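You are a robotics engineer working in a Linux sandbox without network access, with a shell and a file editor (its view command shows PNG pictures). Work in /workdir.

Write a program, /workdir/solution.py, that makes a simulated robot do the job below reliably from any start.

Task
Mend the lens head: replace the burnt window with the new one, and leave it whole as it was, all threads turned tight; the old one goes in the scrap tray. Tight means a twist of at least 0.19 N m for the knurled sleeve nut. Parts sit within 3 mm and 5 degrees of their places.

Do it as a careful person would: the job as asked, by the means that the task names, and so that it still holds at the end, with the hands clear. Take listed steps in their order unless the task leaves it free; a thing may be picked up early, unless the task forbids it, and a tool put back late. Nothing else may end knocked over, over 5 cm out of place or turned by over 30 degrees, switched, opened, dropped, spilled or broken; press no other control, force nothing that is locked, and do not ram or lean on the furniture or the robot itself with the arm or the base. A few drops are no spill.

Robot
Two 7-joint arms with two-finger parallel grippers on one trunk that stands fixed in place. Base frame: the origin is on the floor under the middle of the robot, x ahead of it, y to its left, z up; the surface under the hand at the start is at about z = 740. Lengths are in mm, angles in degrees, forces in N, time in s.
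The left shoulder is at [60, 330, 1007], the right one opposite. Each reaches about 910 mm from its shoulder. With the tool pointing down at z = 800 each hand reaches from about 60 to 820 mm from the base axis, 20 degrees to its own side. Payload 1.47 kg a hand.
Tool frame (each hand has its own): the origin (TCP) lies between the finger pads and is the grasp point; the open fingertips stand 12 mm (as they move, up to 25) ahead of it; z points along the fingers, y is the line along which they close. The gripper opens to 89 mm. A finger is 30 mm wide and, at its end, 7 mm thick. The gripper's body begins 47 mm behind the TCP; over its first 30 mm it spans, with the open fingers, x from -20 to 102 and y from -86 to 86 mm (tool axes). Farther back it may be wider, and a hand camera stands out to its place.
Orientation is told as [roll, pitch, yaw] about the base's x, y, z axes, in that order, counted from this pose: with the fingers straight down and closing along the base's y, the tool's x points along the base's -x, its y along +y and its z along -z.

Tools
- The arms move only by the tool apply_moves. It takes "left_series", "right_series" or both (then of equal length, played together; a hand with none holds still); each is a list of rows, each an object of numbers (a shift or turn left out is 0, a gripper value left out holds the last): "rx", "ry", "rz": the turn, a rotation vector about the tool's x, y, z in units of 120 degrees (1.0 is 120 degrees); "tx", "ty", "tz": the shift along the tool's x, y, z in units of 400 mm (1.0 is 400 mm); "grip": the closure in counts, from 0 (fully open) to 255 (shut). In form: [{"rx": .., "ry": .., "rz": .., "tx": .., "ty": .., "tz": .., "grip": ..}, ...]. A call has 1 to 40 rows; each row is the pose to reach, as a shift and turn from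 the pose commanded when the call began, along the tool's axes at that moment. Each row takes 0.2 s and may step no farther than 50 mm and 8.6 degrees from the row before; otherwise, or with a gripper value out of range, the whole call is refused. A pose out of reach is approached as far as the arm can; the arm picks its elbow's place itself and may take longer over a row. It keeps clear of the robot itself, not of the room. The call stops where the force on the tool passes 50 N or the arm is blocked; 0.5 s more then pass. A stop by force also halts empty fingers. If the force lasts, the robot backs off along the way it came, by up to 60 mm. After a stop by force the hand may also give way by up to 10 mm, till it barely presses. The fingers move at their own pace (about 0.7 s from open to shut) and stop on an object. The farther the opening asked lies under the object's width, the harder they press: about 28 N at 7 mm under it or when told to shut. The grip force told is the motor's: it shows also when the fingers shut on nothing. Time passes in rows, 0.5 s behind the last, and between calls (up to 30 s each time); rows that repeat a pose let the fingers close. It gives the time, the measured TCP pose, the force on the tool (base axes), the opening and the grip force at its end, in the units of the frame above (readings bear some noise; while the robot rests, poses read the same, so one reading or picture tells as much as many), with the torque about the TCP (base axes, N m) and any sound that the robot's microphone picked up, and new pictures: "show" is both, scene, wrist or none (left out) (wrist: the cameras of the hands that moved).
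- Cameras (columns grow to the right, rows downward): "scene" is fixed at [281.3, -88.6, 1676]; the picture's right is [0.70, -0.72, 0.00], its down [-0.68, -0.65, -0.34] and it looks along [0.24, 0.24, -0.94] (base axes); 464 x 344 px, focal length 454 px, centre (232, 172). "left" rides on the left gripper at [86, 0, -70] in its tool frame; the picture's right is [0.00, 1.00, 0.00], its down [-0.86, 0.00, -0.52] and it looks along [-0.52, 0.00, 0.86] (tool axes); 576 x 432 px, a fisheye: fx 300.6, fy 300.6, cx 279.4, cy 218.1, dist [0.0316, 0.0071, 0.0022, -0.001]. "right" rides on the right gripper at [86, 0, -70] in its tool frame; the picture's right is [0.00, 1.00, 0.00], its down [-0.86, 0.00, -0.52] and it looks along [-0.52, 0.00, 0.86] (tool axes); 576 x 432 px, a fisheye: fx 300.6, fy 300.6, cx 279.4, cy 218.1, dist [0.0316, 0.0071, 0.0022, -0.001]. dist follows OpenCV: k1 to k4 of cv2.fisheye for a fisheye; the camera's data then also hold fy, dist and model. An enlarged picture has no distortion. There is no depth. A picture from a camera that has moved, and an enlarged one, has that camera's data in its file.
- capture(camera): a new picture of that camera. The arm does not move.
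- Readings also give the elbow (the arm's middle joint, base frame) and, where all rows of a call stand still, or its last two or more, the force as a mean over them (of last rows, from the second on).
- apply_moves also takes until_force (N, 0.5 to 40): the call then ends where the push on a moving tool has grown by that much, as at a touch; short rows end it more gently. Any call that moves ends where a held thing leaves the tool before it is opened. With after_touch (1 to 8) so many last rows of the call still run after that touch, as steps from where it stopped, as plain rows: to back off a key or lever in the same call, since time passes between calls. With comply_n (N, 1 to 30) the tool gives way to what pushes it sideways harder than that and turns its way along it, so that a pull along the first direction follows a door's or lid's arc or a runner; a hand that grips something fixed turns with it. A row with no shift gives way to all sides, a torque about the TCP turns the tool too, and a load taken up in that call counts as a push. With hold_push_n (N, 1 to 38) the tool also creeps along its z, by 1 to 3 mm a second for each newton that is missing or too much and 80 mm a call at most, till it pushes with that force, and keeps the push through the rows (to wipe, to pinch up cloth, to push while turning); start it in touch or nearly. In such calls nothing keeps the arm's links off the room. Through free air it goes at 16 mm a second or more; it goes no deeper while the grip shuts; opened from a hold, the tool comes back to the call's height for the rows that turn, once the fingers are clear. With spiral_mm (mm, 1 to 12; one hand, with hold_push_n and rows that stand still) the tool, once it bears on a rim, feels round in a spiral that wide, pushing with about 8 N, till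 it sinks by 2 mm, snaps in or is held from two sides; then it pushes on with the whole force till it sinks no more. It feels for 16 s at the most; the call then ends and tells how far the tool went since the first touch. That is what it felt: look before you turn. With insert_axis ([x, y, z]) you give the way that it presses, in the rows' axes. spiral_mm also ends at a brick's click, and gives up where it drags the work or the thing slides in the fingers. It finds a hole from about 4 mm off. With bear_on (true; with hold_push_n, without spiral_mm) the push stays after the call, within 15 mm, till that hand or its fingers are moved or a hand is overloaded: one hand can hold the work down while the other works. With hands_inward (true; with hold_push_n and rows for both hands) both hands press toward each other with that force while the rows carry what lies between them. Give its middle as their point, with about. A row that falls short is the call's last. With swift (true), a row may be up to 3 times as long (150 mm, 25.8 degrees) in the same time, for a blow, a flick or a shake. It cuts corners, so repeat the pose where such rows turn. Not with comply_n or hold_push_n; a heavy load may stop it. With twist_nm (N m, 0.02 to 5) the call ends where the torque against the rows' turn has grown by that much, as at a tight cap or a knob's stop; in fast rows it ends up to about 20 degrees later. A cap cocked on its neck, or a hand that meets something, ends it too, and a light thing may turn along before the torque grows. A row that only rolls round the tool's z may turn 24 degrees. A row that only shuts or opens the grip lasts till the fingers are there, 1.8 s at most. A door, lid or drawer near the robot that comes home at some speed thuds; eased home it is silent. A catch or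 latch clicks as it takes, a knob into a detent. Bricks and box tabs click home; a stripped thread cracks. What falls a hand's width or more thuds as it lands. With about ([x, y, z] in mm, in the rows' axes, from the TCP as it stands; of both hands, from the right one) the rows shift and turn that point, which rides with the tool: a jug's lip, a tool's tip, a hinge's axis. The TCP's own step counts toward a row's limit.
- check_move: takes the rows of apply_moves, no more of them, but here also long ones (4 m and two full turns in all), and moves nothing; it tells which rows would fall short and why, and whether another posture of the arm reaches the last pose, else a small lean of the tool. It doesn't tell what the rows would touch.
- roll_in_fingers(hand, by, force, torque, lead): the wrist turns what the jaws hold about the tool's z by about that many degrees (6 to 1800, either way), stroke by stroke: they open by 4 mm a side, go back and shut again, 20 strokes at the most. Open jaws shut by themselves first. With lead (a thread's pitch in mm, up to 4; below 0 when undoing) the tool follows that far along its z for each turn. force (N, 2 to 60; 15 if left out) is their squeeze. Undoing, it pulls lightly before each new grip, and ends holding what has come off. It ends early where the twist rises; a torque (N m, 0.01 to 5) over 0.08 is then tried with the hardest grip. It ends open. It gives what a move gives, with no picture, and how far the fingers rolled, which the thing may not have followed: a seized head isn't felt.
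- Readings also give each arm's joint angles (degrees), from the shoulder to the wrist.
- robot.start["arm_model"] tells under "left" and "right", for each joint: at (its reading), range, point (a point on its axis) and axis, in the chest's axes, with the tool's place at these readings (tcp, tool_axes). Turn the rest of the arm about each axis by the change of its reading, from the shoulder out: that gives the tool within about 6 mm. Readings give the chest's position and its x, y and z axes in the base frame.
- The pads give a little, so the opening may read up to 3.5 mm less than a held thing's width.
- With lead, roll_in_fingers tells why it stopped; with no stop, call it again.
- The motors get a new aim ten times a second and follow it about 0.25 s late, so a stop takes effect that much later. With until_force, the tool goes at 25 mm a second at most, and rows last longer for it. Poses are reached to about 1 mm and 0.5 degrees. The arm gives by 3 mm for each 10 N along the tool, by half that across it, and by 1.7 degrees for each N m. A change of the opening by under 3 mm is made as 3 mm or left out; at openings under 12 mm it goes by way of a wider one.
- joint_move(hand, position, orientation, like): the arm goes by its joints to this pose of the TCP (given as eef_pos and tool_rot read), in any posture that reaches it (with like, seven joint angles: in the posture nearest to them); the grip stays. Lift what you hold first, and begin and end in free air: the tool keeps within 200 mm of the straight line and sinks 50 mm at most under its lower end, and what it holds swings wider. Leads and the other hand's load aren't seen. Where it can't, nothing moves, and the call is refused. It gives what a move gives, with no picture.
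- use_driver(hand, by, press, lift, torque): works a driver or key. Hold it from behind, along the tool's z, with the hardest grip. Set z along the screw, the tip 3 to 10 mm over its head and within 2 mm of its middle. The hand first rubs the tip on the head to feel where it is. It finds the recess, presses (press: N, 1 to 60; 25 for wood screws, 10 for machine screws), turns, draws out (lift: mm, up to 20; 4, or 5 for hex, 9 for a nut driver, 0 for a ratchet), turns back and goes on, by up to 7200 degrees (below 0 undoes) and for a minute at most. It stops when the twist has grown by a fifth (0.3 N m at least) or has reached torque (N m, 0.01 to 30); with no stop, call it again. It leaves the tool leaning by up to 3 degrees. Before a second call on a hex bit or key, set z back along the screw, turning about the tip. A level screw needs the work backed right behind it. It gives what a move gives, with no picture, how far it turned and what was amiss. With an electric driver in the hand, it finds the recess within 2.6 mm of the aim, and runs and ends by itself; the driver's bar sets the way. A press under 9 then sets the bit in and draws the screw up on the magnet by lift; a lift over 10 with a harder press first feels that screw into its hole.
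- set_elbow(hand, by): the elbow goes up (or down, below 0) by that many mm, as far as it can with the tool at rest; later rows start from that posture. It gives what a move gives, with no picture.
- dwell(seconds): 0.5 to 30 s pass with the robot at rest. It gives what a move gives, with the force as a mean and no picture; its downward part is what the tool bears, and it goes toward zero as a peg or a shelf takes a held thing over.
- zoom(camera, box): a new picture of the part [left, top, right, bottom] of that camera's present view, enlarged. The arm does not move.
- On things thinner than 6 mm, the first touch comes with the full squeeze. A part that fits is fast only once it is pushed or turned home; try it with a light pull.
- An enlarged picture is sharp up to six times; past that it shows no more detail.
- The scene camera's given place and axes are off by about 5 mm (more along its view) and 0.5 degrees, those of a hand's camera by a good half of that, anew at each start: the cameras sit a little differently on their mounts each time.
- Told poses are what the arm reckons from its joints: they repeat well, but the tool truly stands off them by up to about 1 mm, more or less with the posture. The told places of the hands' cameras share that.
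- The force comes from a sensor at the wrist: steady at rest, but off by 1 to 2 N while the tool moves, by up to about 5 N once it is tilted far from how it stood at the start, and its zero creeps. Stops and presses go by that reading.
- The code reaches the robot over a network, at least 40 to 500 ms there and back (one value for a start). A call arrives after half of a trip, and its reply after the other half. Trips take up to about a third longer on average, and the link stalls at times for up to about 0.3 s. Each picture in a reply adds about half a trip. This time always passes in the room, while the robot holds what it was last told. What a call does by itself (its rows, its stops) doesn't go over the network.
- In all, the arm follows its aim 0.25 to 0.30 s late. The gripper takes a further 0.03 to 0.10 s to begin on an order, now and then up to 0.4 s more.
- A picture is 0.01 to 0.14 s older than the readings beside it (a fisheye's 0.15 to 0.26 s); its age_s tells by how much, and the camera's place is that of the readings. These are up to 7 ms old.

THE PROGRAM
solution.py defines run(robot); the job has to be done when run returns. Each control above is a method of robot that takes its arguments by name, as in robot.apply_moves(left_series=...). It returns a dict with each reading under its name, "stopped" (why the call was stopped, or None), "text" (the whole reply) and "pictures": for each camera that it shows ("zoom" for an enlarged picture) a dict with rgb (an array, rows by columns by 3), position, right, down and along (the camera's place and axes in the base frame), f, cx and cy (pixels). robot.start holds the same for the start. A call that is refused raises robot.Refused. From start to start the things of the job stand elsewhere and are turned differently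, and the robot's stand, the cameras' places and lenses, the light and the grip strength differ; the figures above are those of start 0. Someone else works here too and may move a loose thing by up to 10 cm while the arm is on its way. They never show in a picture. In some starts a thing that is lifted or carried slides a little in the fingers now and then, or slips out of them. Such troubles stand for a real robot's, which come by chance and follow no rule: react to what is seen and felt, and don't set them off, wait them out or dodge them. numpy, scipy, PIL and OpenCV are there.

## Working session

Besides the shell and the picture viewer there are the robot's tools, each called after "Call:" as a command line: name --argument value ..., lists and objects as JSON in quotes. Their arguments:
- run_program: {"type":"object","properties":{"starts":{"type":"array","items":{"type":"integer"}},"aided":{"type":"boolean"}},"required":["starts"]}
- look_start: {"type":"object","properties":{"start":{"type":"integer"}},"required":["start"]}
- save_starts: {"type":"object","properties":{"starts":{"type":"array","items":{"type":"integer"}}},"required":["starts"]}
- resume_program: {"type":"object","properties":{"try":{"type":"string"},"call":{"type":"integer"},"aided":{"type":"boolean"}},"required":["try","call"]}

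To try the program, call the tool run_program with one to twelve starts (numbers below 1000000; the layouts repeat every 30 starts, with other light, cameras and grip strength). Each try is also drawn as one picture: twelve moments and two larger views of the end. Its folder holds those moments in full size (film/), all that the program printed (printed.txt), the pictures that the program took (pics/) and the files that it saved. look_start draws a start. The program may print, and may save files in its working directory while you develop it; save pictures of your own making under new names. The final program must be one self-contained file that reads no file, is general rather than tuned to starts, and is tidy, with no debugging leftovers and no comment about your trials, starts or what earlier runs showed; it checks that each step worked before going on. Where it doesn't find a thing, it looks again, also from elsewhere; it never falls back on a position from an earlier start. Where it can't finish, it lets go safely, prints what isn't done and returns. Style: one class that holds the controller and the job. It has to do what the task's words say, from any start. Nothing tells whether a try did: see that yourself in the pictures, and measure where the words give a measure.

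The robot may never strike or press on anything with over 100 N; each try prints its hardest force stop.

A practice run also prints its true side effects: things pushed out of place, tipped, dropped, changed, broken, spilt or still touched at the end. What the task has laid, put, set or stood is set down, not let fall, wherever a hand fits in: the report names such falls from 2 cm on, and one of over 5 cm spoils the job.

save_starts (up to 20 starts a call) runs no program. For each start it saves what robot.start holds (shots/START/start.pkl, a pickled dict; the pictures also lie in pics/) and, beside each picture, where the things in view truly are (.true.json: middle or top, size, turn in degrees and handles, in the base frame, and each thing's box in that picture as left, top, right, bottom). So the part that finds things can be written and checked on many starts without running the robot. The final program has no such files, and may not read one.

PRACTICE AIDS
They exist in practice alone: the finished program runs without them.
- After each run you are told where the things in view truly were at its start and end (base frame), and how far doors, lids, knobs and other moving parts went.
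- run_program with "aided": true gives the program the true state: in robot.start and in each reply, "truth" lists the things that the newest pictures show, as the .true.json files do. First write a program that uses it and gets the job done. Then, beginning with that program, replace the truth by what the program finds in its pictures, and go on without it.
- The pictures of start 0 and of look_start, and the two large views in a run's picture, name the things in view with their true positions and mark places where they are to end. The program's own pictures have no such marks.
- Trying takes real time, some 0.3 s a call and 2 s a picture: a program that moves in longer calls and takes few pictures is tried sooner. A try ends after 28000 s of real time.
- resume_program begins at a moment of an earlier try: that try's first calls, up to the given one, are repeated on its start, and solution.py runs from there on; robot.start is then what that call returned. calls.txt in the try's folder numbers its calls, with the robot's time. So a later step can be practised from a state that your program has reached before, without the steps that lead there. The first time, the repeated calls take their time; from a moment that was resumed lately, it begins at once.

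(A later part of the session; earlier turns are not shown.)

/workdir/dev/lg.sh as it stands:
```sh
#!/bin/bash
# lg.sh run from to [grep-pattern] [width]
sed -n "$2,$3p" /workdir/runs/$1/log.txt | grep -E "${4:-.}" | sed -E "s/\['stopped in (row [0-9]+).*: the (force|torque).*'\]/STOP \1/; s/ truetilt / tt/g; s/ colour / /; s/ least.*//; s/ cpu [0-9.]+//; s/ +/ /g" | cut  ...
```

```bash
cd /workdir; dev/lg.sh 018_start45 5 44 'recog|mount|feel|circle|#' 170; echo; dev/lg.sh 018_start45 1001 1067 '#|^> |^ *load|uppermost|recognise|> (let_go|unscrew|lower)' 170 | sed -E 's/ el [0-9]+//' | tail -42; grep -n "uppermost" runs/018_start45/log.txt | grep nut | cut -c1-130
```

```text
 #3 5.1 r 5 [439.5, -39.8, 1041.8] [-0.1, 0.0, -14.9] F [-0.3, -0.1, -0.1] Tz 0.0 gap 88.8 J7 -127.4 el 1300 
 recognise view2 <body+neck+burnt+ring+nozzle+nut [521.7 -21.1 744.8] tilt 0.0 hd 115 m 0.92 err [ 4.7 -1.1 -7.2] tt0> True
 #6 8.1 r 5 [522.5, -21.5, 929.4] [-0.1, 0.0, -30.1] F [-0.4, 0.0, -0.4] Tz -0.01 gap 88.8 J7 -130.8 el 1254 
 recognise view3 <body+neck+burnt+ring+nozzle+nut [521.8 -22.5 744.5] tilt 0.3 hd 143 m 0.88 err [ 4.6 -2.5 -7.5] tt0> True
 #8 10.4 r 6 [522.3, -21.7, 930.1] [0.0, -0.1, -135.3] F [-0.1, -0.1, 0.1] Tz 0.01 gap 88.8 J7 -35.0 el 1228 
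 recognise view4 <body+neck+burnt+ring+nozzle+nut [514.2 -24.4 743.8] tilt 0.6 hd 12 m 0.90 err [-2.5 -4.4 -8.2] tt0> True
 #10 12.8 r 6 [521.9, -21.8, 930.0] [-0.2, 0.1, 119.7] F [-0.2, -0.1, 0.0] Tz 0.0 gap 88.8 J7 61.4 el 1181 
 recognise view5 <body+neck+burnt+ring+nozzle+nut [514.8 -17.3 743.6] tilt 0.6 hd -50 m 0.88 err [-2. 2.5 -8.4] tt0> True
 < circle_head (right) = 0.3
 > feel_height (right)
 #12 14.3 r 2 [517.2, -21.1, 922.7] [-0.1, 0.1, 119.8] F [-0.2, 0.0, -0.1] Tz 0.01 gap 88.8 J7 61.2 el 1180 
 #13 15.5 r 1 g145 [517.6, -20.6, 922.9] [-0.2, 0.1, 119.9] F [-0.3, -0.3, 0.0] Tz 0.01 gap 38.0 J7 61.2 el 1180 
 #14 17.4 r 5 [516.8, -20.7, 896.2] [-0.2, 0.1, 119.8] F [0.1, 0.1, 0.0] Tz 0.01 gap 38.0 J7 60.4 el 1174 
 #15 19.1 r 15 [517.5, -20.6, 888.7] [-0.1, 0.1, 119.8] F [0.1, 0.0, 0.4] Tz 0.0 gap 38.0 J7 60.2 el 1172 STOP row 6 
 #16 20.1 r 2 [517.2, -21.4, 923.3] [-0.2, 0.1, 119.8] F [-0.4, 0.2, -0.2] Tz 0.0 gap 38.0 J7 61.6 el 1183 
 < feel_height = 750.2
 mount {'left': array([0., 0., 0.]), 'right': array([ 4.6, -0.5, -6.3])} head [517.4 -20.9 750.2] true [517.0, -20.0, 791.0]
 #17 21.1 r 2 [516.9, -21.2, 931.3] [-0.2, 0.1, 119.9] F [-0.2, -0.3, 0.0] Tz 0.0 gap 38.0 J7 62.0 el 1186 
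 #18 23.7 r 10 [517.0, -21.3, 931.0] [-0.1, 0.2, -29.8] F [-0.2, -0.3, -0.2] Tz 0.01 gap 38.0 J7 -130.4 el 1258 
 #19 24.7 r 2 [517.4, -20.4, 945.2] [0.4, 0.0, -29.8] F [-0.2, -0.3, -0.1] Tz 0.0 gap 38.0 J7 -129.6 el 1260 
 recognise view6 <body [517.3 -20.9 750.2] tilt 0.0 hd 117 m 0.92 err [ 0.3 -0.9 -1.8] tt0> True
 recognise view6 <nut [517. -20.6 813.5] tilt 0.1 hd 64 m 0.90 err [-0. -0.6 -1.5] tt0> True
 recognise view6 <nut [517. -20.6 813.5] tilt 0.1 hd 67 m 0.90 err [-0. -0.6 -1.5] tt0> True
 #21 27.2 r 5 [507.6, -20.8, 1020.4] [-0.2, 0.0, -0.3] F [-0.6, 0.1, 0.1] Tz -0.01 gap 38.0 J7 -154.4 el 1274 
 recognise view8 <new [ 491.3 -226.6 750.9] tilt 0.0 hd 42 m 0.94 err [ 0.4 -0.6 -1.1] tt0> True

> fit_on (nut)
 #590 866.9 r 6 [408.3, -7.4, 930.9] [-0.1, 0.1, -50.2] F [0.2, 0.2, -0.2] Tz -0.01 gap 69.7 J7 -48.2 
 #591 868.1 r 3 [406.8, -6.7, 853.4] [0.1, 0.1, -49.6] F [-0.5, 0.2, -0.1] Tz 0.0 gap 69.7 J7 -45.5 
 recognise view91 <nut [408. -5.9 753. ] tilt 0.2 hd 132 m 0.79 err [ 0.9 -0.9 1. ] tt0> True
 recognise view92 <nut [407.9 -6. 752.8] tilt 0.2 hd 128 m 0.79 err [ 0.9 -0.9 0.8] tt0> True
 #594 872.0 r 14 [408.1, -5.7, 790.4] [0.2, 0.1, -49.7] F [0.0, 0.4, -0.1] Tz -0.01 gap 69.7 J7 -43.2 
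 #595 873.6 r 1 g255 [408.2, -5.7, 790.6] [0.1, 0.1, -49.6] F [-0.1, 0.5, -0.2] Tz -0.01 gap 53.1 J7 -43.2 
 #596 875.0 r 4 [408.6, -5.8, 798.7] [0.1, 0.1, -49.6] F [-0.1, 0.5, -1.7] Tz -0.01 gap 53.1 J7 -43.7 nut [408 -5 786] t0
 > lower_onto_head (right)
 #597 877.2 r 8 [408.2, -5.0, 939.4] [0.1, 0.1, -49.6] F [-0.1, 0.2, -1.8] Tz -0.02 gap 53.1 J7 -49.1 nut [408 -4 926] t0
 #598 879.2 r 7 [518.2, -23.8, 938.9] [0.1, -0.3, -60.2] F [0.0, 0.0, -1.3] Tz -0.02 gap 53.1 J7 -51.8 nut [518 -23 926] t0
 #599 880.2 r 2 [517.6, -22.8, 934.5] [-0.4, 0.1, -60.2] F [-0.3, 0.3, -1.2] Tz -0.01 gap 53.1 J7 -51.9 nut [517 -22 921] t1
 recognise view93 <nut [518. -22.7 896.7] tilt 0.7 hd 51 m 0.67 err [ 1.2 -0.5 1.7] tt1> True
 recognise view94 <nut [517.8 -22.8 896.6] tilt 0.8 hd 47 m 0.73 err [ 1.1 -0.5 1.6] tt1> True
 load [-0.2 0.6 37.8] [0.4 0.3]
 recognise view95 <body+neck+new+ring+nozzle [516.6 -21. 752.8] tilt 0.3 hd -50 m 0.85 err [ 0.7 -1.1 0.8] tt0> True
 #603 883.3 r 2 [516.1, -21.2, 934.0] [0.1, 0.2, -59.7] F [-0.1, 0.3, -1.4] Tz 0.0 gap 53.1 J7 -52.0 nut [516 -20 921] t0
 recognise view96 <nut [516.5 -21. 896.3] tilt 0.2 hd 69 m 0.67 err [ 0.5 -0.9 1.3] tt0> True
 recognise view97 <nut [516.3 -21.1 896. ] tilt 0.3 hd 61 m 0.69 err [ 0.4 -1. 1. ] tt0> True
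 load [-0.2 0.4 37.7] [0.3 0.3]
 recognise view98 <body+neck+new+ring+nozzle [516.3 -20.9 752.9] tilt 0.4 hd -57 m 0.86 err [ 0.4 -1.1 0.9] tt0> True
 #607 886.4 r 2 [516.2, -21.1, 926.2] [0.2, -0.3, -60.2] F [0.0, 0.4, -1.1] Tz 0.0 gap 53.1 J7 -51.1 nut [516 -20 913] t0
 #608 892.7 r 31 [516.4, -21.1, 859.8] [0.2, -0.3, -60.2] F [3.0, 2.9, -2.2] Tz -0.02 gap 53.1 J7 -48.8 STOP row 29 nut [516 -20 846] t0
 #609 896.3 r 15 [515.1, -21.3, 926.5] [0.2, -0.3, -60.2] F [0.1, 0.0, -1.5] Tz -0.01 gap 53.1 J7 -51.2 new [515 -20 834] t0; nut [515 -21 913] t0
 > lower_onto_head (right)
 #610 897.3 r 2 [515.7, -21.3, 933.8] [0.1, 0.2, -59.7] F [0.1, 0.4, -1.3] Tz -0.01 gap 53.1 J7 -52.1 nut [515 -20 920] t0
 recognise view99 <nut [516. -20.8 895.7] tilt 0.3 hd -28 m 0.67 err [ 1.1 -0.8 1.7] tt0> True
 recognise view100 <nut [515.9 -20.8 895.6] tilt 0.3 hd -23 m 0.69 err [ 1. -0.9 1.6] tt0> True
 load [ 0.2 0.4 38.1] [-0. 0.3]
 recognise view101 <body+neck+new+ring+nozzle [516.9 -21.6 752.7] tilt 0.5 hd 169 m 0.87 err [ 0.7 -1.6 0.7] tt0> True
 #614 900.4 r 2 [516.8, -21.7, 926.4] [0.1, 0.2, -60.2] F [0.0, 0.3, -1.3] Tz -0.01 gap 53.1 J7 -51.5 nut [516 -21 913] t0
 #615 906.8 r 31 [516.6, -22.1, 860.3] [0.0, -0.1, -60.1] F [0.1, 0.4, 0.0] Tz 0.02 gap 52.4 J7 -49.4 STOP row 29 nut [516 -21 846] t0
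 #616 910.4 r 15 [516.6, -22.4, 927.0] [-0.2, -0.1, -60.2] F [-0.1, 0.4, -1.0] Tz -0.02 gap 52.4 J7 -51.8 nut [516 -21 913] t0
 > lower_onto_head (right)
 #617 911.4 r 2 [517.3, -22.1, 934.1] [-0.2, -0.1, -60.2] F [-0.1, 0.2, -1.2] Tz -0.02 gap 52.4 J7 -52.2 nut [516 -20 920] t0
 recognise view102 <nut [517.1 -21.1 895.2] tilt 0.2 hd 146 m 0.67 err [ 1. -1.1 1.2] tt0> True
 recognise view103 <nut [516.9 -21.3 895. ] tilt 0.2 hd 130 m 0.72 err [ 0.9 -0.2 1. ] tt0> True
 load [ 1. 0.5 38.9] [ 0.1 -0.3]
 recognise view104 <body+neck+new+ring+nozzle [516.5 -21.4 752.8] tilt 0.2 hd -63 m 0.86 err [ 0.5 -0.5 0.8] tt0> True
 #621 914.5 r 2 [516.3, -22.5, 926.8] [0.3, 0.0, -59.7] F [-0.2, 0.1, -1.4] Tz -0.01 gap 52.4 J7 -52.1 nut [516 -21 913] t1
 #622 920.9 r 31 [516.4, -22.2, 860.9] [0.2, 0.1, -59.7] F [0.5, 0.2, -0.4] Tz -0.02 gap 52.0 J7 -50.0 STOP row 29 nut [516 -21 846] t0
 #623 924.5 r 15 [517.6, -22.1, 926.8] [0.3, 0.0, -59.7] F [0.1, 0.5, -1.3] Tz -0.01 gap 52.0 J7 -52.4 nut [517 -20 913] t0
33:    < uppermost (view6) = <nut [517.  -20.6 813.5] tilt 0.1 hd 64 m 0.90 err [-0.  -0.6 -1.5] truetilt 0> cpu 0.6
423:    < uppermost (view53) = <nut [517.3 -20.  821.7] tilt 0.1 hd 143 m 0.87 err [ 0.2 -0.   0.7] truetilt 0> cpu 0.7
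481:    < uppermost (view56) = <nut [518.1 -20.7 815.8] tilt 0.2 hd 138 m 0.86 err [ 1.  -0.7  0.8] truetilt 0> cpu 0.6
675:    < uppermost (view73) = <nut [517.6 -20.3 821.7] tilt 0.1 hd 60 m 0.83 err [ 0.6 -0.3  0.7] truetilt 0> cpu 0.6
723:    < uppermost (view76) = <nut [517.  -20.2 815.9] tilt 0.2 hd 100 m 0.85 err [-0.  -0.1  0.9] truetilt 0> cpu 0.6
870:    < uppermost (view79) = <nut [517.1 -20.9 815.9] tilt 0.2 hd 177 m 0.84 err [ 1.  -0.9  0.9] truetilt 0> cpu 0.6
911:    < uppermost (view83) = <nut [516.8 -20.8 815.7] tilt 0.1 hd 155 m 0.85 err [ 0.7 -0.8  0.7] truetilt 0> cpu 0.6
1345:    < uppermost (view143) = <nut [515.3 -21.3 821.5] tilt 0.1 hd 109 m 0.86 err [ 0.3 -0.2  0.5] truetilt 0> cpu 0.7
1393:    < uppermost (view146) = <nut [515.8 -21.1 815.8] tilt 0.1 hd 169 m 0.84 err [ 0.8 -1.   0.8] truetilt 0> cpu 0.7
1836:    < uppermost (view205) = <nut [515.1 -23.3 821.4] tilt 0.1 hd 131 m 0.84 err [ 0.1 -0.2  0.4] truetilt 0> cpu 0.8
1883:    < uppermost (view208) = <nut [515.8 -23.8 815.9] tilt 0.1 hd 160 m 0.85 err [ 0.8 -0.7  0.9] truetilt 0> cpu 0.7
2050:    < uppermost (view222) = <nut [515.4 -22.7 821.7] tilt 0.2 hd 173 m 0.87 err [0.3 0.3 0.7] truetilt 0> cpu 0.6
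2111:    < uppermost (view226) = <nut [515.4 -23.  815.9] tilt 0.2 hd 125 m 0.86 err [ 0.3 -1.   0.9] truetilt 0> cpu 0.8
2674:    < uppermost (view290) = <nut [513.9 -25.2 821.7] tilt 0.1 hd 114 m 0.86 err [ 0.9 -0.2  0.7] truetilt 0> cpu 0.7
2725:    < uppermost (view293) = <nut [513.8 -25.7 816.2] tilt 0.1 hd 140 m 0.86 err [ 0.7 -0.7  1.2] truetilt 0> cpu 0.7
2921:    < uppermost (view316) = <nut [513.  -25.8 821.2] tilt 0.1 hd 162 m 0.87 err [-0.   0.2  0.2] truetilt 0> cpu 0.7
2974:    < uppermost (view319) = <nut [513.8 -26.1 815.8] tilt 0.2 hd 163 m 0.86 err [ 0.8 -1.   0.8] truetilt 0> cpu 0.5
```

```bash
cd /workdir; ls; ls dev; wc -l dev/mender.py; ls runs | tail -30
```

```text
dev
pics
runs
shots
solution.py
start0
aided.py
base.py
build.sh
core0.py
ed.py
exp1.py
hough.py
lg.sh
mender.py
mender_v1.py
mender_v2.py
mender_v3.py
mont.py
o2.py
off.py
old_aided_solution.py
refine.py
refine2.py
scen.py
scen2.py
show.py
t1.py
t10.py
t11.py
t2.py
t3.py
t4.py
t5.py
t6.py
t7.py
t8.py
t9.py
tight.sh
u1.py
vis.py
wrap.py
xb.sh
1365 dev/mender.py
014_start6
014_start7
014_start8
014_start9
015_start10
015_start11
015_start12
015_start13
015_start14
015_start15
015_start16
015_start17
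015_start18
015_start19
015_start60
015_start61
016_start60
017_start60
018_start11
018_start12
018_start16
018_start17
018_start18
018_start40
018_start43
018_start44
018_start45
018_start49
018_start60
018_start62
```

```bash
cd /workdir; sed -n 1,480p dev/mender.py
```

```text
"""Replaces the burnt window of a lens head with the new one and screws the head together again.

Every part is round, so it is found by fitting its outline to the edges in a hand camera's picture.
Lengths are in mm and angles in degrees; poses are in the base frame unless said otherwise.
"""
from types import SimpleNamespace as Record

import cv2
import numpy as np
from scipy.spatial.transform import Rotation

UP = np.array([0.0, 0.0, 1.0])
DOWNWARD = np.diag([-1.0, 1.0, -1.0])
SIDE = {'left': 1, 'right': -1}
SHOULDER = {hand: np.array([60.0, 330.0 * side, 1007.0]) for hand, side in SIDE.items()}
EASY_YAW = {'left': 55, 'right': -30}

# Half cross-sections of the parts, as (radius, height over the part's foot).
SOCKET = [(11.9, 6.7), (15.3, 6.7), (15.3, 0.8), (16.1, 0), (20.5, 0)]
WINDOW = [(0, 13.5), (11.9, 13.5), *SOCKET, (20.4, 12.8), (15, 13), (15, 17.6), (13.6, 19), (11.9, 19), (11.9, 16), (0, 16)]
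OUTLINE = {
    'body': [(0, 15.2), (29.9, 15.2), (29.9, 55.5), (28, 57.5), (0, 57.5)],
    'neck': [(0, 0), (20.5, 0), (20.5, 15.5), (15, 15.5), (15, 20.1), (13.6, 21.5), (11.7, 21.5), (0, 21.5)],
    'burnt': WINDOW,
    'new': WINDOW,
    'ring': [*SOCKET, (20.5, 12), (15, 12), (15, 16.6), (13.6, 18), (11.9, 18)],
    'nozzle': [*SOCKET, (20.5, 9.4), (19.5, 10.5), (15, 10.5), (7, 36), (3.8, 36)],
    'nut': [(16, 46), (21.7, 46), (21.7, 0), (26.9, 0), (26.9, 49.4), (25.4, 51), (16, 51)],
}
# From a part's foot up to the foot of the next one on the head; the tight nut reaches down over the others.
RISE = {'body': 57.5, 'neck': 15.5, 'burnt': 13, 'new': 13, 'ring': 12, 'nozzle': -35, 'nut': 51}
# From a part's foot up to the middle of the wall that the fingers take.
WAIST = {'burnt': 6.5, 'new': 6.5, 'ring': 6, 'nozzle': 5, 'nut': 28}
NAME = {'burnt': 'burnt window', 'new': 'new window', 'ring': 'air ring', 'nozzle': 'copper nozzle', 'nut': 'sleeve nut'}
PAIR = ('ring', 'nozzle')
TABLE_HEIGHT, BOARD_THICKNESS = 740, 12
PLATE = (130, 100, 15)
TRAY, TRAY_FLOOR = (110, 100, 28), 4
THREAD_PITCH, THREAD_LENGTH, STROKE, TIGHT = 1.5, 6.0, 300, 0.29

# Colours, as the lowest and highest (hue, saturation, value).
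TINT = {
    'teal': ((160, 0.14, 0.15), (200, 0.5, 1)),
    'wood': ((26, 0.25, 0.35), (44, 0.56, 1)),
    'yellow': ((39, 0.6, 0.25), (62, 1, 1)),
    'blue': ((203, 0.15, 0.08), (242, 1, 1)),
    'purple': ((235, 0.2, 0), (300, 1, 1)),
    'red': ((-20, 0.33, 0.06), (13, 1, 1)),
    'copper': ((13, 0.5, 0.08), (33, 1, 1)),
    'black': ((-60, 0, 0), (300, 0.45, 0.3)),
    'dull': ((-60, 0, 0.1), (300, 0.42, 1)),
    'grey': ((-60, 0, 0.25), (300, 0.17, 1)),
    'soot': ((15, 0, 0.1), (150, 0.45, 0.55)),
    'brown': ((15, 0.12, 0.12), (55, 0.6, 0.8)),
    'clear': ((160, 0.06, 0.2), (228, 0.5, 1)),
}
# The colours of each part's wall and glass, and the colour that gives it away from afar.
WALL = {'body': 'blue', 'neck': 'dull', 'burnt': 'dull', 'new': 'dull', 'ring': 'red', 'nozzle': 'copper', 'nut': 'black'}
GLASS = {'neck': 'purple', 'burnt': 'brown', 'new': 'clear'}
TELLTALE = {'burnt': 'soot', 'new': 'grey', 'ring': 'red', 'nozzle': 'copper', 'nut': 'black'}
FAINT_MATCH, GOOD_MATCH, CLEAR_MATCH = 0.42, 0.58, 0.68


def unit(vector):
    return vector / (np.linalg.norm(vector, axis=-1, keepdims=True) + 1e-12)


def turn(axis, degrees):
    return Rotation.from_rotvec(np.asarray(axis, float) * degrees, degrees=True).as_matrix()


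def wrap(degrees):
    return (degrees + 180) % 360 - 180


def heading(vector):
    return np.degrees(np.arctan2(vector[1], vector[0]))


def angle_between(a, b):
    return np.degrees(np.arccos(np.clip(a @ b, -1, 1)))


def apart(a, b):
    """Distance as seen from above."""
    return np.linalg.norm((a - b)[..., :2], axis=-1)


def frame_of(axis):
    side = unit(np.cross(axis, (1, 0, 0) if abs(axis[0]) < 0.8 else (0, 1, 0)))
    return np.column_stack([side, np.cross(axis, side), axis])


def lattice(reaches, steps):
    ticks = [np.arange(-(reach // step), reach // step + 1) * step for reach, step in zip(reaches, steps)]
    return np.stack(np.meshgrid(*ticks, indexing='ij'), -1).reshape(-1, len(ticks))


def attitude(yaw, pitch=0.0):
    """A tool that points down, turned by yaw, then tipped about its closing line; a pitch over 0 raises the camera."""
    return turn(UP, yaw) @ DOWNWARD @ turn((0, 1, 0), pitch)


def yaw_of(rotation):
    return heading(rotation[:, 1]) - 90


def fingertip(gap):
    """How far the fingertips stand ahead of the TCP."""
    return float(np.interp(gap, (30, 40, 47, 54, 68, 89), (24.7, 24.4, 23.1, 22.1, 19.6, 12.2)))


def counts(gap):
    return int(np.clip((88.8 - gap) / 0.348, 0, 255))


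def tinted(rgb, tint):
    hsv = cv2.cvtColor(rgb.reshape(1, -1, 3).astype(np.float32) / 255, cv2.COLOR_RGB2HSV).reshape(rgb.shape)
    hsv[..., 0] = (hsv[..., 0] + 60) % 360 - 60
    return np.all((hsv >= TINT[tint][0]) & (hsv <= TINT[tint][1]), axis=-1)


def sample(image, pixels):
    flat = pixels.reshape(-1, 2).astype(np.float32)
    places = np.resize(flat, (len(flat) // 1024 + 1, 1024, 2))
    values = cv2.remap(image, places, None, cv2.INTER_LINEAR).reshape(-1, image.shape[2])
    return values[:len(flat)].reshape(*pixels.shape[:-1], image.shape[2])


class Mender:
    """The controller and the job. A step whose check fails raises RuntimeError; the job then takes stock and goes on."""

    def __init__(self, robot):
        self.robot = robot
        self.readings = dict(robot.start)
        self.models, self.lens = {}, {}
        self.mount = {hand: np.zeros(3) for hand in SIDE}
        self.calibrated = set()
        self.hand = None
        self.board_height = TABLE_HEIGHT + BOARD_THICKNESS
        self.head = self.plate = self.tray = None
        self.teal, self.wood = np.zeros((2, *self.cells(0).shape[:2]), np.uint8)
        self.inland = self.cluttered = None
        self.board = self.backdrop = np.zeros((0, 3))
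        self.window = 'burnt'
        self.stack = self.chain('nut')
        self.top = self.askew = self.load = None
        self.loose = {}
        self.scrapped = self.tight = False
        self.troubles = []

    # ------------------------------------------------------------------ shapes

    @staticmethod
    def body(parts, foot, axis=UP):
        """Parts that sit on one another, with the place of the lowest one's foot and their axis."""
        return Record(parts=tuple(parts), foot=np.array(foot, float), axis=unit(np.array(axis, float)), match=0.0)

    def model(self, parts):
        """The creases, the flanks and the filled cross-section of parts that sit on one another."""
        if parts not in self.models:
            solid = np.zeros((640, 128), np.uint8)
            corners, flanks, base = set(), [], 0.0
            for index, part in enumerate(parts):
                outline = np.array(OUTLINE[part], float) + (0, base)
                cv2.fillPoly(solid, [np.round(outline * 4 + (0, 16)).astype(np.int32)], 1)
                corners |= {(r, z) for r, z in outline if r > 0}
                for a, b in zip(outline, np.roll(outline, -1, 0)):
                    count = int(np.linalg.norm(b - a) / 1.5) if a[0] + b[0] else 0
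                    normal = unit(np.array([b[1] - a[1], a[0] - b[0]]))
                    flanks += [(*(a + (b - a) * (k + 0.5) / count), *normal, index) for k in range(count)]
                base += RISE[part]
            creases = [(r, z, angle) for r, z in sorted(corners)
                       for angle in np.linspace(0, 2 * np.pi, int(r * 3) + 16, endpoint=False)]
            radius, height = np.max(list(corners), axis=0)
            self.models[parts] = Record(solid=cv2.erode(solid, np.ones((3, 3))) > 0, creases=np.array(creases),
                                        flanks=np.array(flanks), radius=radius, height=height,
                                        extent=np.hypot(radius, height / 2))
        return self.models[parts]

    def centre(self, body):
        return body.foot + body.axis * self.model(body.parts).height / 2

    def centred(self, parts, centre, axis):
        return self.body(parts, centre - axis * self.model(parts).height / 2, axis)

    def flipped(self, body):
        return self.centred(body.parts, self.centre(body), -body.axis)

    def hull(self, body):
        """Points on a body's creases; its outermost points are among them."""
        r, z, angle = self.model(body.parts).creases.T
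        return np.column_stack([r * np.cos(angle), r * np.sin(angle), z]) @ frame_of(body.axis).T + body.foot

    def skin(self, body):
        """Points spread over a body's surface, with their normals, radii and the index of their part."""
        frame = frame_of(body.axis)
        r, z, outward, upward, index = np.repeat(self.model(body.parts).flanks, 20, axis=0).T
        cos, sin = np.cos(np.arange(len(r)) * 0.32), np.sin(np.arange(len(r)) * 0.32)
        points = np.column_stack([r * cos, r * sin, z]) @ frame.T + body.foot
        return points, np.column_stack([outward * cos, outward * sin, upward]) @ frame.T, r, index

    def chain(self, top):
        """The parts of the head from its body up to this one."""
        order = ('body', 'neck', top if top in ('burnt', 'new') else self.window, 'ring', 'nozzle', 'nut')
        return order[:order.index(top) + 1]

    def seated(self, parts):
        """These parts in their place on the head."""
        return self.body(parts, self.head + UP * sum(RISE[part] for part in self.chain(parts[0])[:-1]))

    @staticmethod
    def finger_boxes(gap, tip):
        inner = gap / 2
        boxes = [((-15, inner, tip - 30), (15, inner + 8, tip)), ((-18, inner, -47), (18, inner + 30, tip - 30))]
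        return boxes + [((low[0], -high[1], low[2]), (high[0], -low[1], high[2])) for low, high in boxes]

    @staticmethod
    def rectangle(centre, size, yaw, step=4.0):
        """Points along the sides of a level rectangle, and the directions of those sides."""
        points, tangents = [], []
        for length, width, way in (size[0], size[1], yaw), (size[1], size[0], yaw + 90):
            along, across = turn(UP, way).T[:2]
            for offset in (-width / 2, width / 2):
                ticks = lattice((length / 2,), (step,))
                points.append(centre + offset * across + ticks * along)
                tangents.append(np.ones_like(ticks) * along)
        return np.vstack(points), np.vstack(tangents)

    # ------------------------------------------------------------------ pictures

    def view(self, picture, hand, distance=np.inf):
        """A picture of things this far off made ready for matching: its camera, its log brightness and the way of its edges."""
        position, rotation = self.pose(hand)
        smooth = max(1.0, 0.25 * picture['f'] / distance)
        shade = cv2.GaussianBlur(np.log(picture['rgb'].astype(np.float32) + 25), (0, 0), smooth)
        gx, gy = cv2.Sobel(shade, cv2.CV_32F, 1, 0) / 8, cv2.Sobel(shade, cv2.CV_32F, 0, 1) / 8
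        tensor = np.dstack([(gx * gx - gy * gy).sum(2), (2 * gx * gy).sum(2), (gx * gx + gy * gy).sum(2)])
        tensor = cv2.GaussianBlur(tensor, (0, 0), 0.8 * smooth)
        noise = 4 * float(np.median(tensor[..., 2])) + 1e-4 / smooth ** 2
        return Record(picture=picture, colour=cv2.blur(picture['rgb'], (3, 3)), shade=shade, noise=noise ** 0.5,
                      grain={0: tensor[..., :2] / (tensor[..., 2:] + noise)},
                      eye=picture['position'] + rotation @ self.mount[hand],
                      axes=np.array([picture[key] for key in ('right', 'down', 'along')]),
                      position=position, rotation=rotation, gap=self.gap(hand))

    def look(self, hand, centre=None, radius=None):
        """The hand camera's whole view, or an enlarged one of the ball round a point."""
        if centre is None or hand not in self.lens:
            self.lens[hand] = self.view(self.call('capture', camera=hand)['pictures'][hand], hand)
        lens = self.lens[hand]
        if centre is None:
            return lens
        position, rotation = self.pose(hand)
        target = lens.position + lens.rotation @ rotation.T @ (centre - position)
        size = np.array(lens.shade.shape[1::-1])
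        distance = np.linalg.norm(target - lens.eye)
        half = np.clip(lens.picture['f'] * np.arcsin(min(radius / distance, 1)), 40, 150)
        middle = np.clip(self.project(lens, target), half + 1, size - half - 1)
        box = [int(edge) for edge in (*(middle - half), *(middle + half))]
        return self.view(self.call('zoom', camera=hand, box=box)['pictures']['zoom'], hand, distance)

    @staticmethod
    def project(view, points):
        picture, local = view.picture, (points - view.eye) @ view.axes.T
        if picture.get('model') == 'fisheye':
            radial = np.linalg.norm(local[..., :2], axis=-1) + 1e-9
            angle = np.minimum(np.arctan2(radial, local[..., 2]), 1.5)
            scale = angle * np.polyval([*picture['dist'][::-1], 1], angle ** 2) / radial
        else:
            scale = 1 / np.maximum(local[..., 2], 1.0)
        focal = (picture['f'], picture.get('fy', picture['f']))
        return local[..., :2] * scale[..., None] * focal + (picture['cx'], picture['cy'])

    def magnification(self, view, point):
        """Pixels for each mm at this point."""
        across = frame_of(unit(point - view.eye)).T[:2]
        return np.linalg.norm(self.project(view, point + across) - self.project(view, point), axis=1).mean()

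    @staticmethod
    def along_sight(view, point, height):
        """Where the line of sight through a point passes this height."""
        return view.eye + (point - view.eye) * (height - view.eye[2]) / (point[..., 2:] - view.eye[2])

    def in_frame(self, view, points):
        pixels = self.project(view, points)
        return np.all((pixels > 3) & (pixels < np.array(view.shade.shape[1::-1]) - 4), axis=1)

    def in_sight(self, view, points, bodies):
        """Which points lie in the picture, hidden neither by the gripper nor by these bodies."""
        seen = self.in_frame(view, points)
        eye, rays = (view.eye - view.position) @ view.rotation, (points - view.eye) @ view.rotation + 1e-9
        for low, high in np.array(self.finger_boxes(view.gap, fingertip(view.gap)) + [((-20, -86, -77), (40, 86, -47))]):
            cuts = np.sort([(low - 0.7 - eye) / rays, (high + 0.7 - eye) / rays], axis=0)
            seen &= (cuts[0].max(1) > np.minimum(cuts[1].min(1), 1)) | (cuts[1].min(1) < 0)
        for body in bodies:
            model, frame = self.model(body.parts), frame_of(body.axis)
            start = (points - body.foot) @ frame
            way = unit((view.eye - body.foot) @ frame - start)
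            nearest = ((UP * model.height / 2 - start) * way).sum(1)
            passing = np.linalg.norm(start + way * nearest[:, None] - UP * model.height / 2, axis=1)
            near = seen & (passing < model.extent)
            lengths = np.maximum(nearest[near] - model.extent, 0.6)[:, None] + np.arange(0, 2 * model.extent, 1.3)
            x, y, z = (start[near, k, None] + way[near, k, None] * lengths for k in range(3))
            column = np.minimum(np.sqrt(x * x + y * y) * 4 + 0.5, 127).astype(int)
            seen[near] = ~model.solid[np.clip(z * 4 + 16.5, 0, 639).astype(int), column].any(1)
        return seen

    def contour(self, view, body, cover=(), thin=1):
        """Points and directions of those creases and silhouettes of a body that a view shows."""
        model, frame = self.model(body.parts), frame_of(body.axis)
        r, z, angle = model.creases[::thin].T
        points = [np.column_stack([r * np.cos(angle), r * np.sin(angle), z])]
        tangents = [np.column_stack([-np.sin(angle), np.cos(angle), 0 * z])]
        eye = (view.eye - body.foot) @ frame
        r, z, outward, upward, _ = model.flanks[model.flanks[:, 2] > 0.1][::thin].T
        cosine = (r - upward * (eye[2] - z) / outward) / (np.hypot(*eye[:2]) + 1e-9)
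        for side in (-1, 1):
            angle = np.arctan2(eye[1], eye[0]) + side * np.arccos(np.clip(cosine, -1, 1))
            cos, sin, grazed = np.cos(angle), np.sin(angle), abs(cosine) < 1
            points.append(np.column_stack([r * cos, r * sin, z])[grazed])
            tangents.append(np.column_stack([-upward * cos, -upward * sin, outward])[grazed])
        points, tangents = np.vstack(points) @ frame.T + body.foot, np.vstack(tangents) @ frame.T
        seen = self.in_sight(view, points, [body, *cover])
        return points[seen], tangents[seen]

    def agreement(self, view, points, tangents, shifts=np.zeros((1, 3)), blur=0.0):
        """How well the picture's edges run along a contour at each of these shifts, from -1 to 1."""
        if len(points) < 20:
            return np.zeros(len(shifts))
        sigma = round(2 * blur * self.magnification(view, points.mean(0))) / 2
        if sigma not in view.grain:
            view.grain[sigma] = cv2.GaussianBlur(view.grain[0], (0, 0), sigma)
        x, y = unit(self.project(view, points + 0.3 * tangents) - self.project(view, points)).T
        grain = sample(view.grain[sigma], self.project(view, points + shifts[:, None]))
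        return (grain[..., 0] * (y * y - x * x) - grain[..., 1] * 2 * x * y).mean(1)

    def nearest_edges(self, view, pixels, normals, span):
        """For each pixel, the way along its normal to the likeliest edge within span, and how clear that edge is."""
        steps = np.arange(-np.ceil(span) - 1, np.ceil(span) + 1.1, 0.5)
        strip = sample(view.shade, pixels[:, None] + steps[:, None] * normals[:, None])
        slope, steps = np.linalg.norm(strip[:, 2:] - strip[:, :-2], axis=2), steps[2:-2]
        before, here, after = slope[:, :-2], slope[:, 1:-1], slope[:, 2:]
        merit = (here >= before) * (here > after) * here / (here + 3 * view.noise) * np.exp(-(steps / span) ** 2)
        best = np.arange(len(pixels)), merit.argmax(1)
        bend = np.maximum(2 * here[best] - before[best] - after[best], 1e-9)
        offsets = steps[best[1]] + np.clip(0.25 * (after[best] - before[best]) / bend, -0.3, 0.3)
        return offsets, (merit[best] > 0) * here[best] ** 2 / (here[best] ** 2 + 4 * view.noise ** 2)

    def fit(self, view, guess, cover, lean):
        """Pulls a body onto the edges of a view; its axis may give by about lean degrees."""
        body, scale = self.body(guess.parts, guess.foot, guess.axis), self.magnification(view, self.centre(guess))
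        stiffness = 1 / np.radians(max(lean, 1e-3))
        prior = np.diag([0.05, 0.05, 0.05, stiffness, stiffness])
        for reach in (2.0, 1.6, 1.2, 0.9, 0.7, 0.5, 0.5):
            points, tangents = self.contour(view, body, cover)
            if len(points) < 40:
                return body
            pixels, centre, across = self.project(view, points), self.centre(body), frame_of(body.axis)[:, :2]
            normals = unit(self.project(view, points + 0.3 * tangents) - pixels)[:, ::-1] * (1, -1)
            offsets, trust = self.nearest_edges(view, pixels, normals, np.clip(reach * scale, 2, 30))
            pull = np.column_stack([((self.project(view, points + 0.1 * way) - pixels) * normals).sum(1) for way in np.eye(3)])
            design = np.hstack([pull, np.cross(points - centre, pull) @ across]) / (0.1 * scale)
            back, change = np.r_[0, 0, 0, np.cross(body.axis, guess.axis) @ across * stiffness], np.zeros(5)
            for _ in range(4):
                weights = 2.5 * np.sqrt(trust) / (1 + ((offsets / scale - design @ change) / (0.3 * reach)) ** 2)
                change = np.linalg.lstsq(np.vstack([design * weights[:, None], prior]),
                                         np.r_[offsets / scale * weights, back], rcond=None)[0]
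            body = self.centred(body.parts, centre + change[:3], Rotation.from_rotvec(across @ change[3:]).apply(body.axis))
        framed = self.in_frame(view, self.hull(body)).mean()
        body.match = float(self.agreement(view, *self.contour(view, body, cover))[0] * min(framed / 0.6, 1))
        return body

    def best_fit(self, view, guesses, reach, depth, lean=0.0, cover=()):
        """The best fit near any of the guesses: within reach across the view, depth along it and lean degrees."""
        step, seeds = max(1.0, reach / 10), []
        for guess in guesses:
            centre = self.centre(guess)
            sight = frame_of(unit(centre - view.eye))
            offsets = lattice((reach, reach, depth), (step, step, 3 * step))
            for tilt in lattice((lean, lean), (9, 9)):
                axis = turn(frame_of(guess.axis)[:, :2] @ tilt, 1) @ guess.axis
                contour = self.contour(view, self.centred(guess.parts, centre, axis), cover, thin=3)
                scores = self.agreement(view, *contour, offsets @ sight.T, 0.35 * step)
                for _ in range(3):
                    best = offsets[scores.argmax()]
                    seeds.append((scores.max(), self.centred(guess.parts, centre + sight @ best, axis)))
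                    scores[np.linalg.norm((offsets - best) / (1, 1, 3), axis=1) < 1.5 * step] = -1
        seeds.sort(key=lambda seed: -seed[0])
        found = max((self.fit(view, seed, cover, lean) for _, seed in seeds[:4 + len(seeds) // 10]), key=lambda b: b.match)
        return max(found, self.fit(view, found, cover, lean), key=lambda b: b.match)

    def right_colours(self, view, body, cover):
        """Whether each part's wall has its colour, and no glass has more of another glass's colour than of its own."""
        points, normals, radii, index = self.skin(body)
        seen = (unit(view.eye - points) * normals).sum(1) > 0.35
        seen[seen] = self.in_sight(view, points[seen], [body, *cover])
        colours = sample(view.colour, self.project(view, points))
        for k, part in enumerate(body.parts):
            wall = seen & (index == k)
            glass = wall & (radii > 4.5) & (radii < 10.5) & (normals[:, 2] > 0.9)
            if wall.sum() >= 12 and tinted(colours[wall], WALL[part]).mean() < 0.35:
                return False
            if part in GLASS and glass.sum() >= 12:
                shares = {owner: tinted(colours[glass], tint).mean() for owner, tint in GLASS.items()}
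                if shares[part] < max(shares.values()) - 0.1:
                    return False
        return True

    def recognise(self, view, guesses, reach, depth, lean=0.0, cover=(), least=GOOD_MATCH):
        """The best fit if both its edges and its colours bear it out, else None."""
        body = self.best_fit(view, guesses, reach, depth, lean, cover)
        return body if body.match > least and self.right_colours(view, body, cover) else None

    @staticmethod
    def clear(find):
        return find is not None and find.match > CLEAR_MATCH

    @staticmethod
    def better(find, rival, margin=0.0):
        """The first of two finds, unless its rival fits better by a margin; either may be None."""
        return rival if rival and (not find or rival.match > find.match + margin) else find

    def watch(self, hand, body, reach=10, lean=0.0, cover=()):
        """A body as an enlarged picture shows it now, or None. A faint match counts if nothing round about fits better."""
        centre, extent = self.centre(body), self.model(body.parts).extent
        near = self.recognise(self.look(hand, centre, extent + reach), [body], reach, max(reach, 10), lean, cover, FAINT_MATCH)
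        if self.clear(near):
            return near
        view = self.look(hand, centre, extent + 30)
        least = max(self.fit(view, near, cover, lean).match + 0.04, FAINT_MATCH) if near else GOOD_MATCH
        guesses = [body, self.flipped(body)] if body.parts in self.loose else [body]
        return self.recognise(view, guesses, 30, 20, 3 * lean, cover, least) or near

    def identify(self, view, part, place, support, cover):
        """A part about this line of sight, however it is turned; the less likely a pose, the better it has to fit."""
        lying = 117 if part == 'nozzle' else 90
        found, merit, coloured = None, GOOD_MATCH, False
        for tilts, lean, handicap in ((0, 180), 0.5, 0), ((lying,), 9, 0.02), (range(15, 180, 15), 9, 0.08):
            if merit > 0.8 or len(tilts) > 2 and not coloured:
                break
            guesses = []
            for tilt in tilts:
                for yaw in np.linspace(0, 360, int(23 * np.sin(np.radians(tilt))) + 1, endpoint=False):
                    axis = turn(UP, yaw) @ turn((0, 1, 0), tilt) @ UP
                    under = self.hull(self.centred((part,), np.zeros(3), axis))[:, 2].min()
                    guesses.append(self.centred((part,), self.along_sight(view, place, support - under), axis))
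            rough = self.best_fit(view, guesses, 18, 16, 0.9 * lean, cover)
            coloured = coloured or self.right_colours(view, rough, cover)
            body = self.recognise(view, [rough, self.flipped(rough)], 5, 6, lean, cover, merit + handicap)
            if body:
                found, merit = body, body.match - handicap
        return found

    @staticmethod
    def cells(height):
        """A level grid, 3 mm fine, over all that the arms reach."""
        return (lattice((450, 600, 0), (3, 3, 1)) + (480, 0, height)).reshape(301, 401, 3)

    def floor_plan(self, view, height):
        """The picture laid flat on a level plane: the cells, their colours and which of them the picture shows."""
        cells = self.cells(height)
        shown = self.in_sight(view, cells.reshape(-1, 3), []).reshape(cells.shape[:2])
        return cells, sample(view.colour, self.project(view, cells)), shown

    @staticmethod
    def largest_patch(mask):
        mask = cv2.morphologyEx(mask.astype(np.uint8), cv2.MORPH_OPEN, np.ones((3, 3)))
        count, labels, stats, _ = cv2.connectedComponentsWithStats(mask)
        return labels == 1 + stats[1:, cv2.CC_STAT_AREA].argmax() if count > 1 else mask > 0

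    @staticmethod
    def depth_in(mask):
        """For each cell, how far it lies inside a region."""
        return 3 * cv2.distanceTransform(mask.astype(np.uint8), cv2.DIST_L2, 5)

    def map_board(self, view):
        """Adds to the map of the board and of the bare table; what covers the table behind the board counts as a slope."""
        cells, colours, shown = self.floor_plan(view, self.board_height)
        self.teal |= self.largest_patch(tinted(colours, 'teal') & shown)
```

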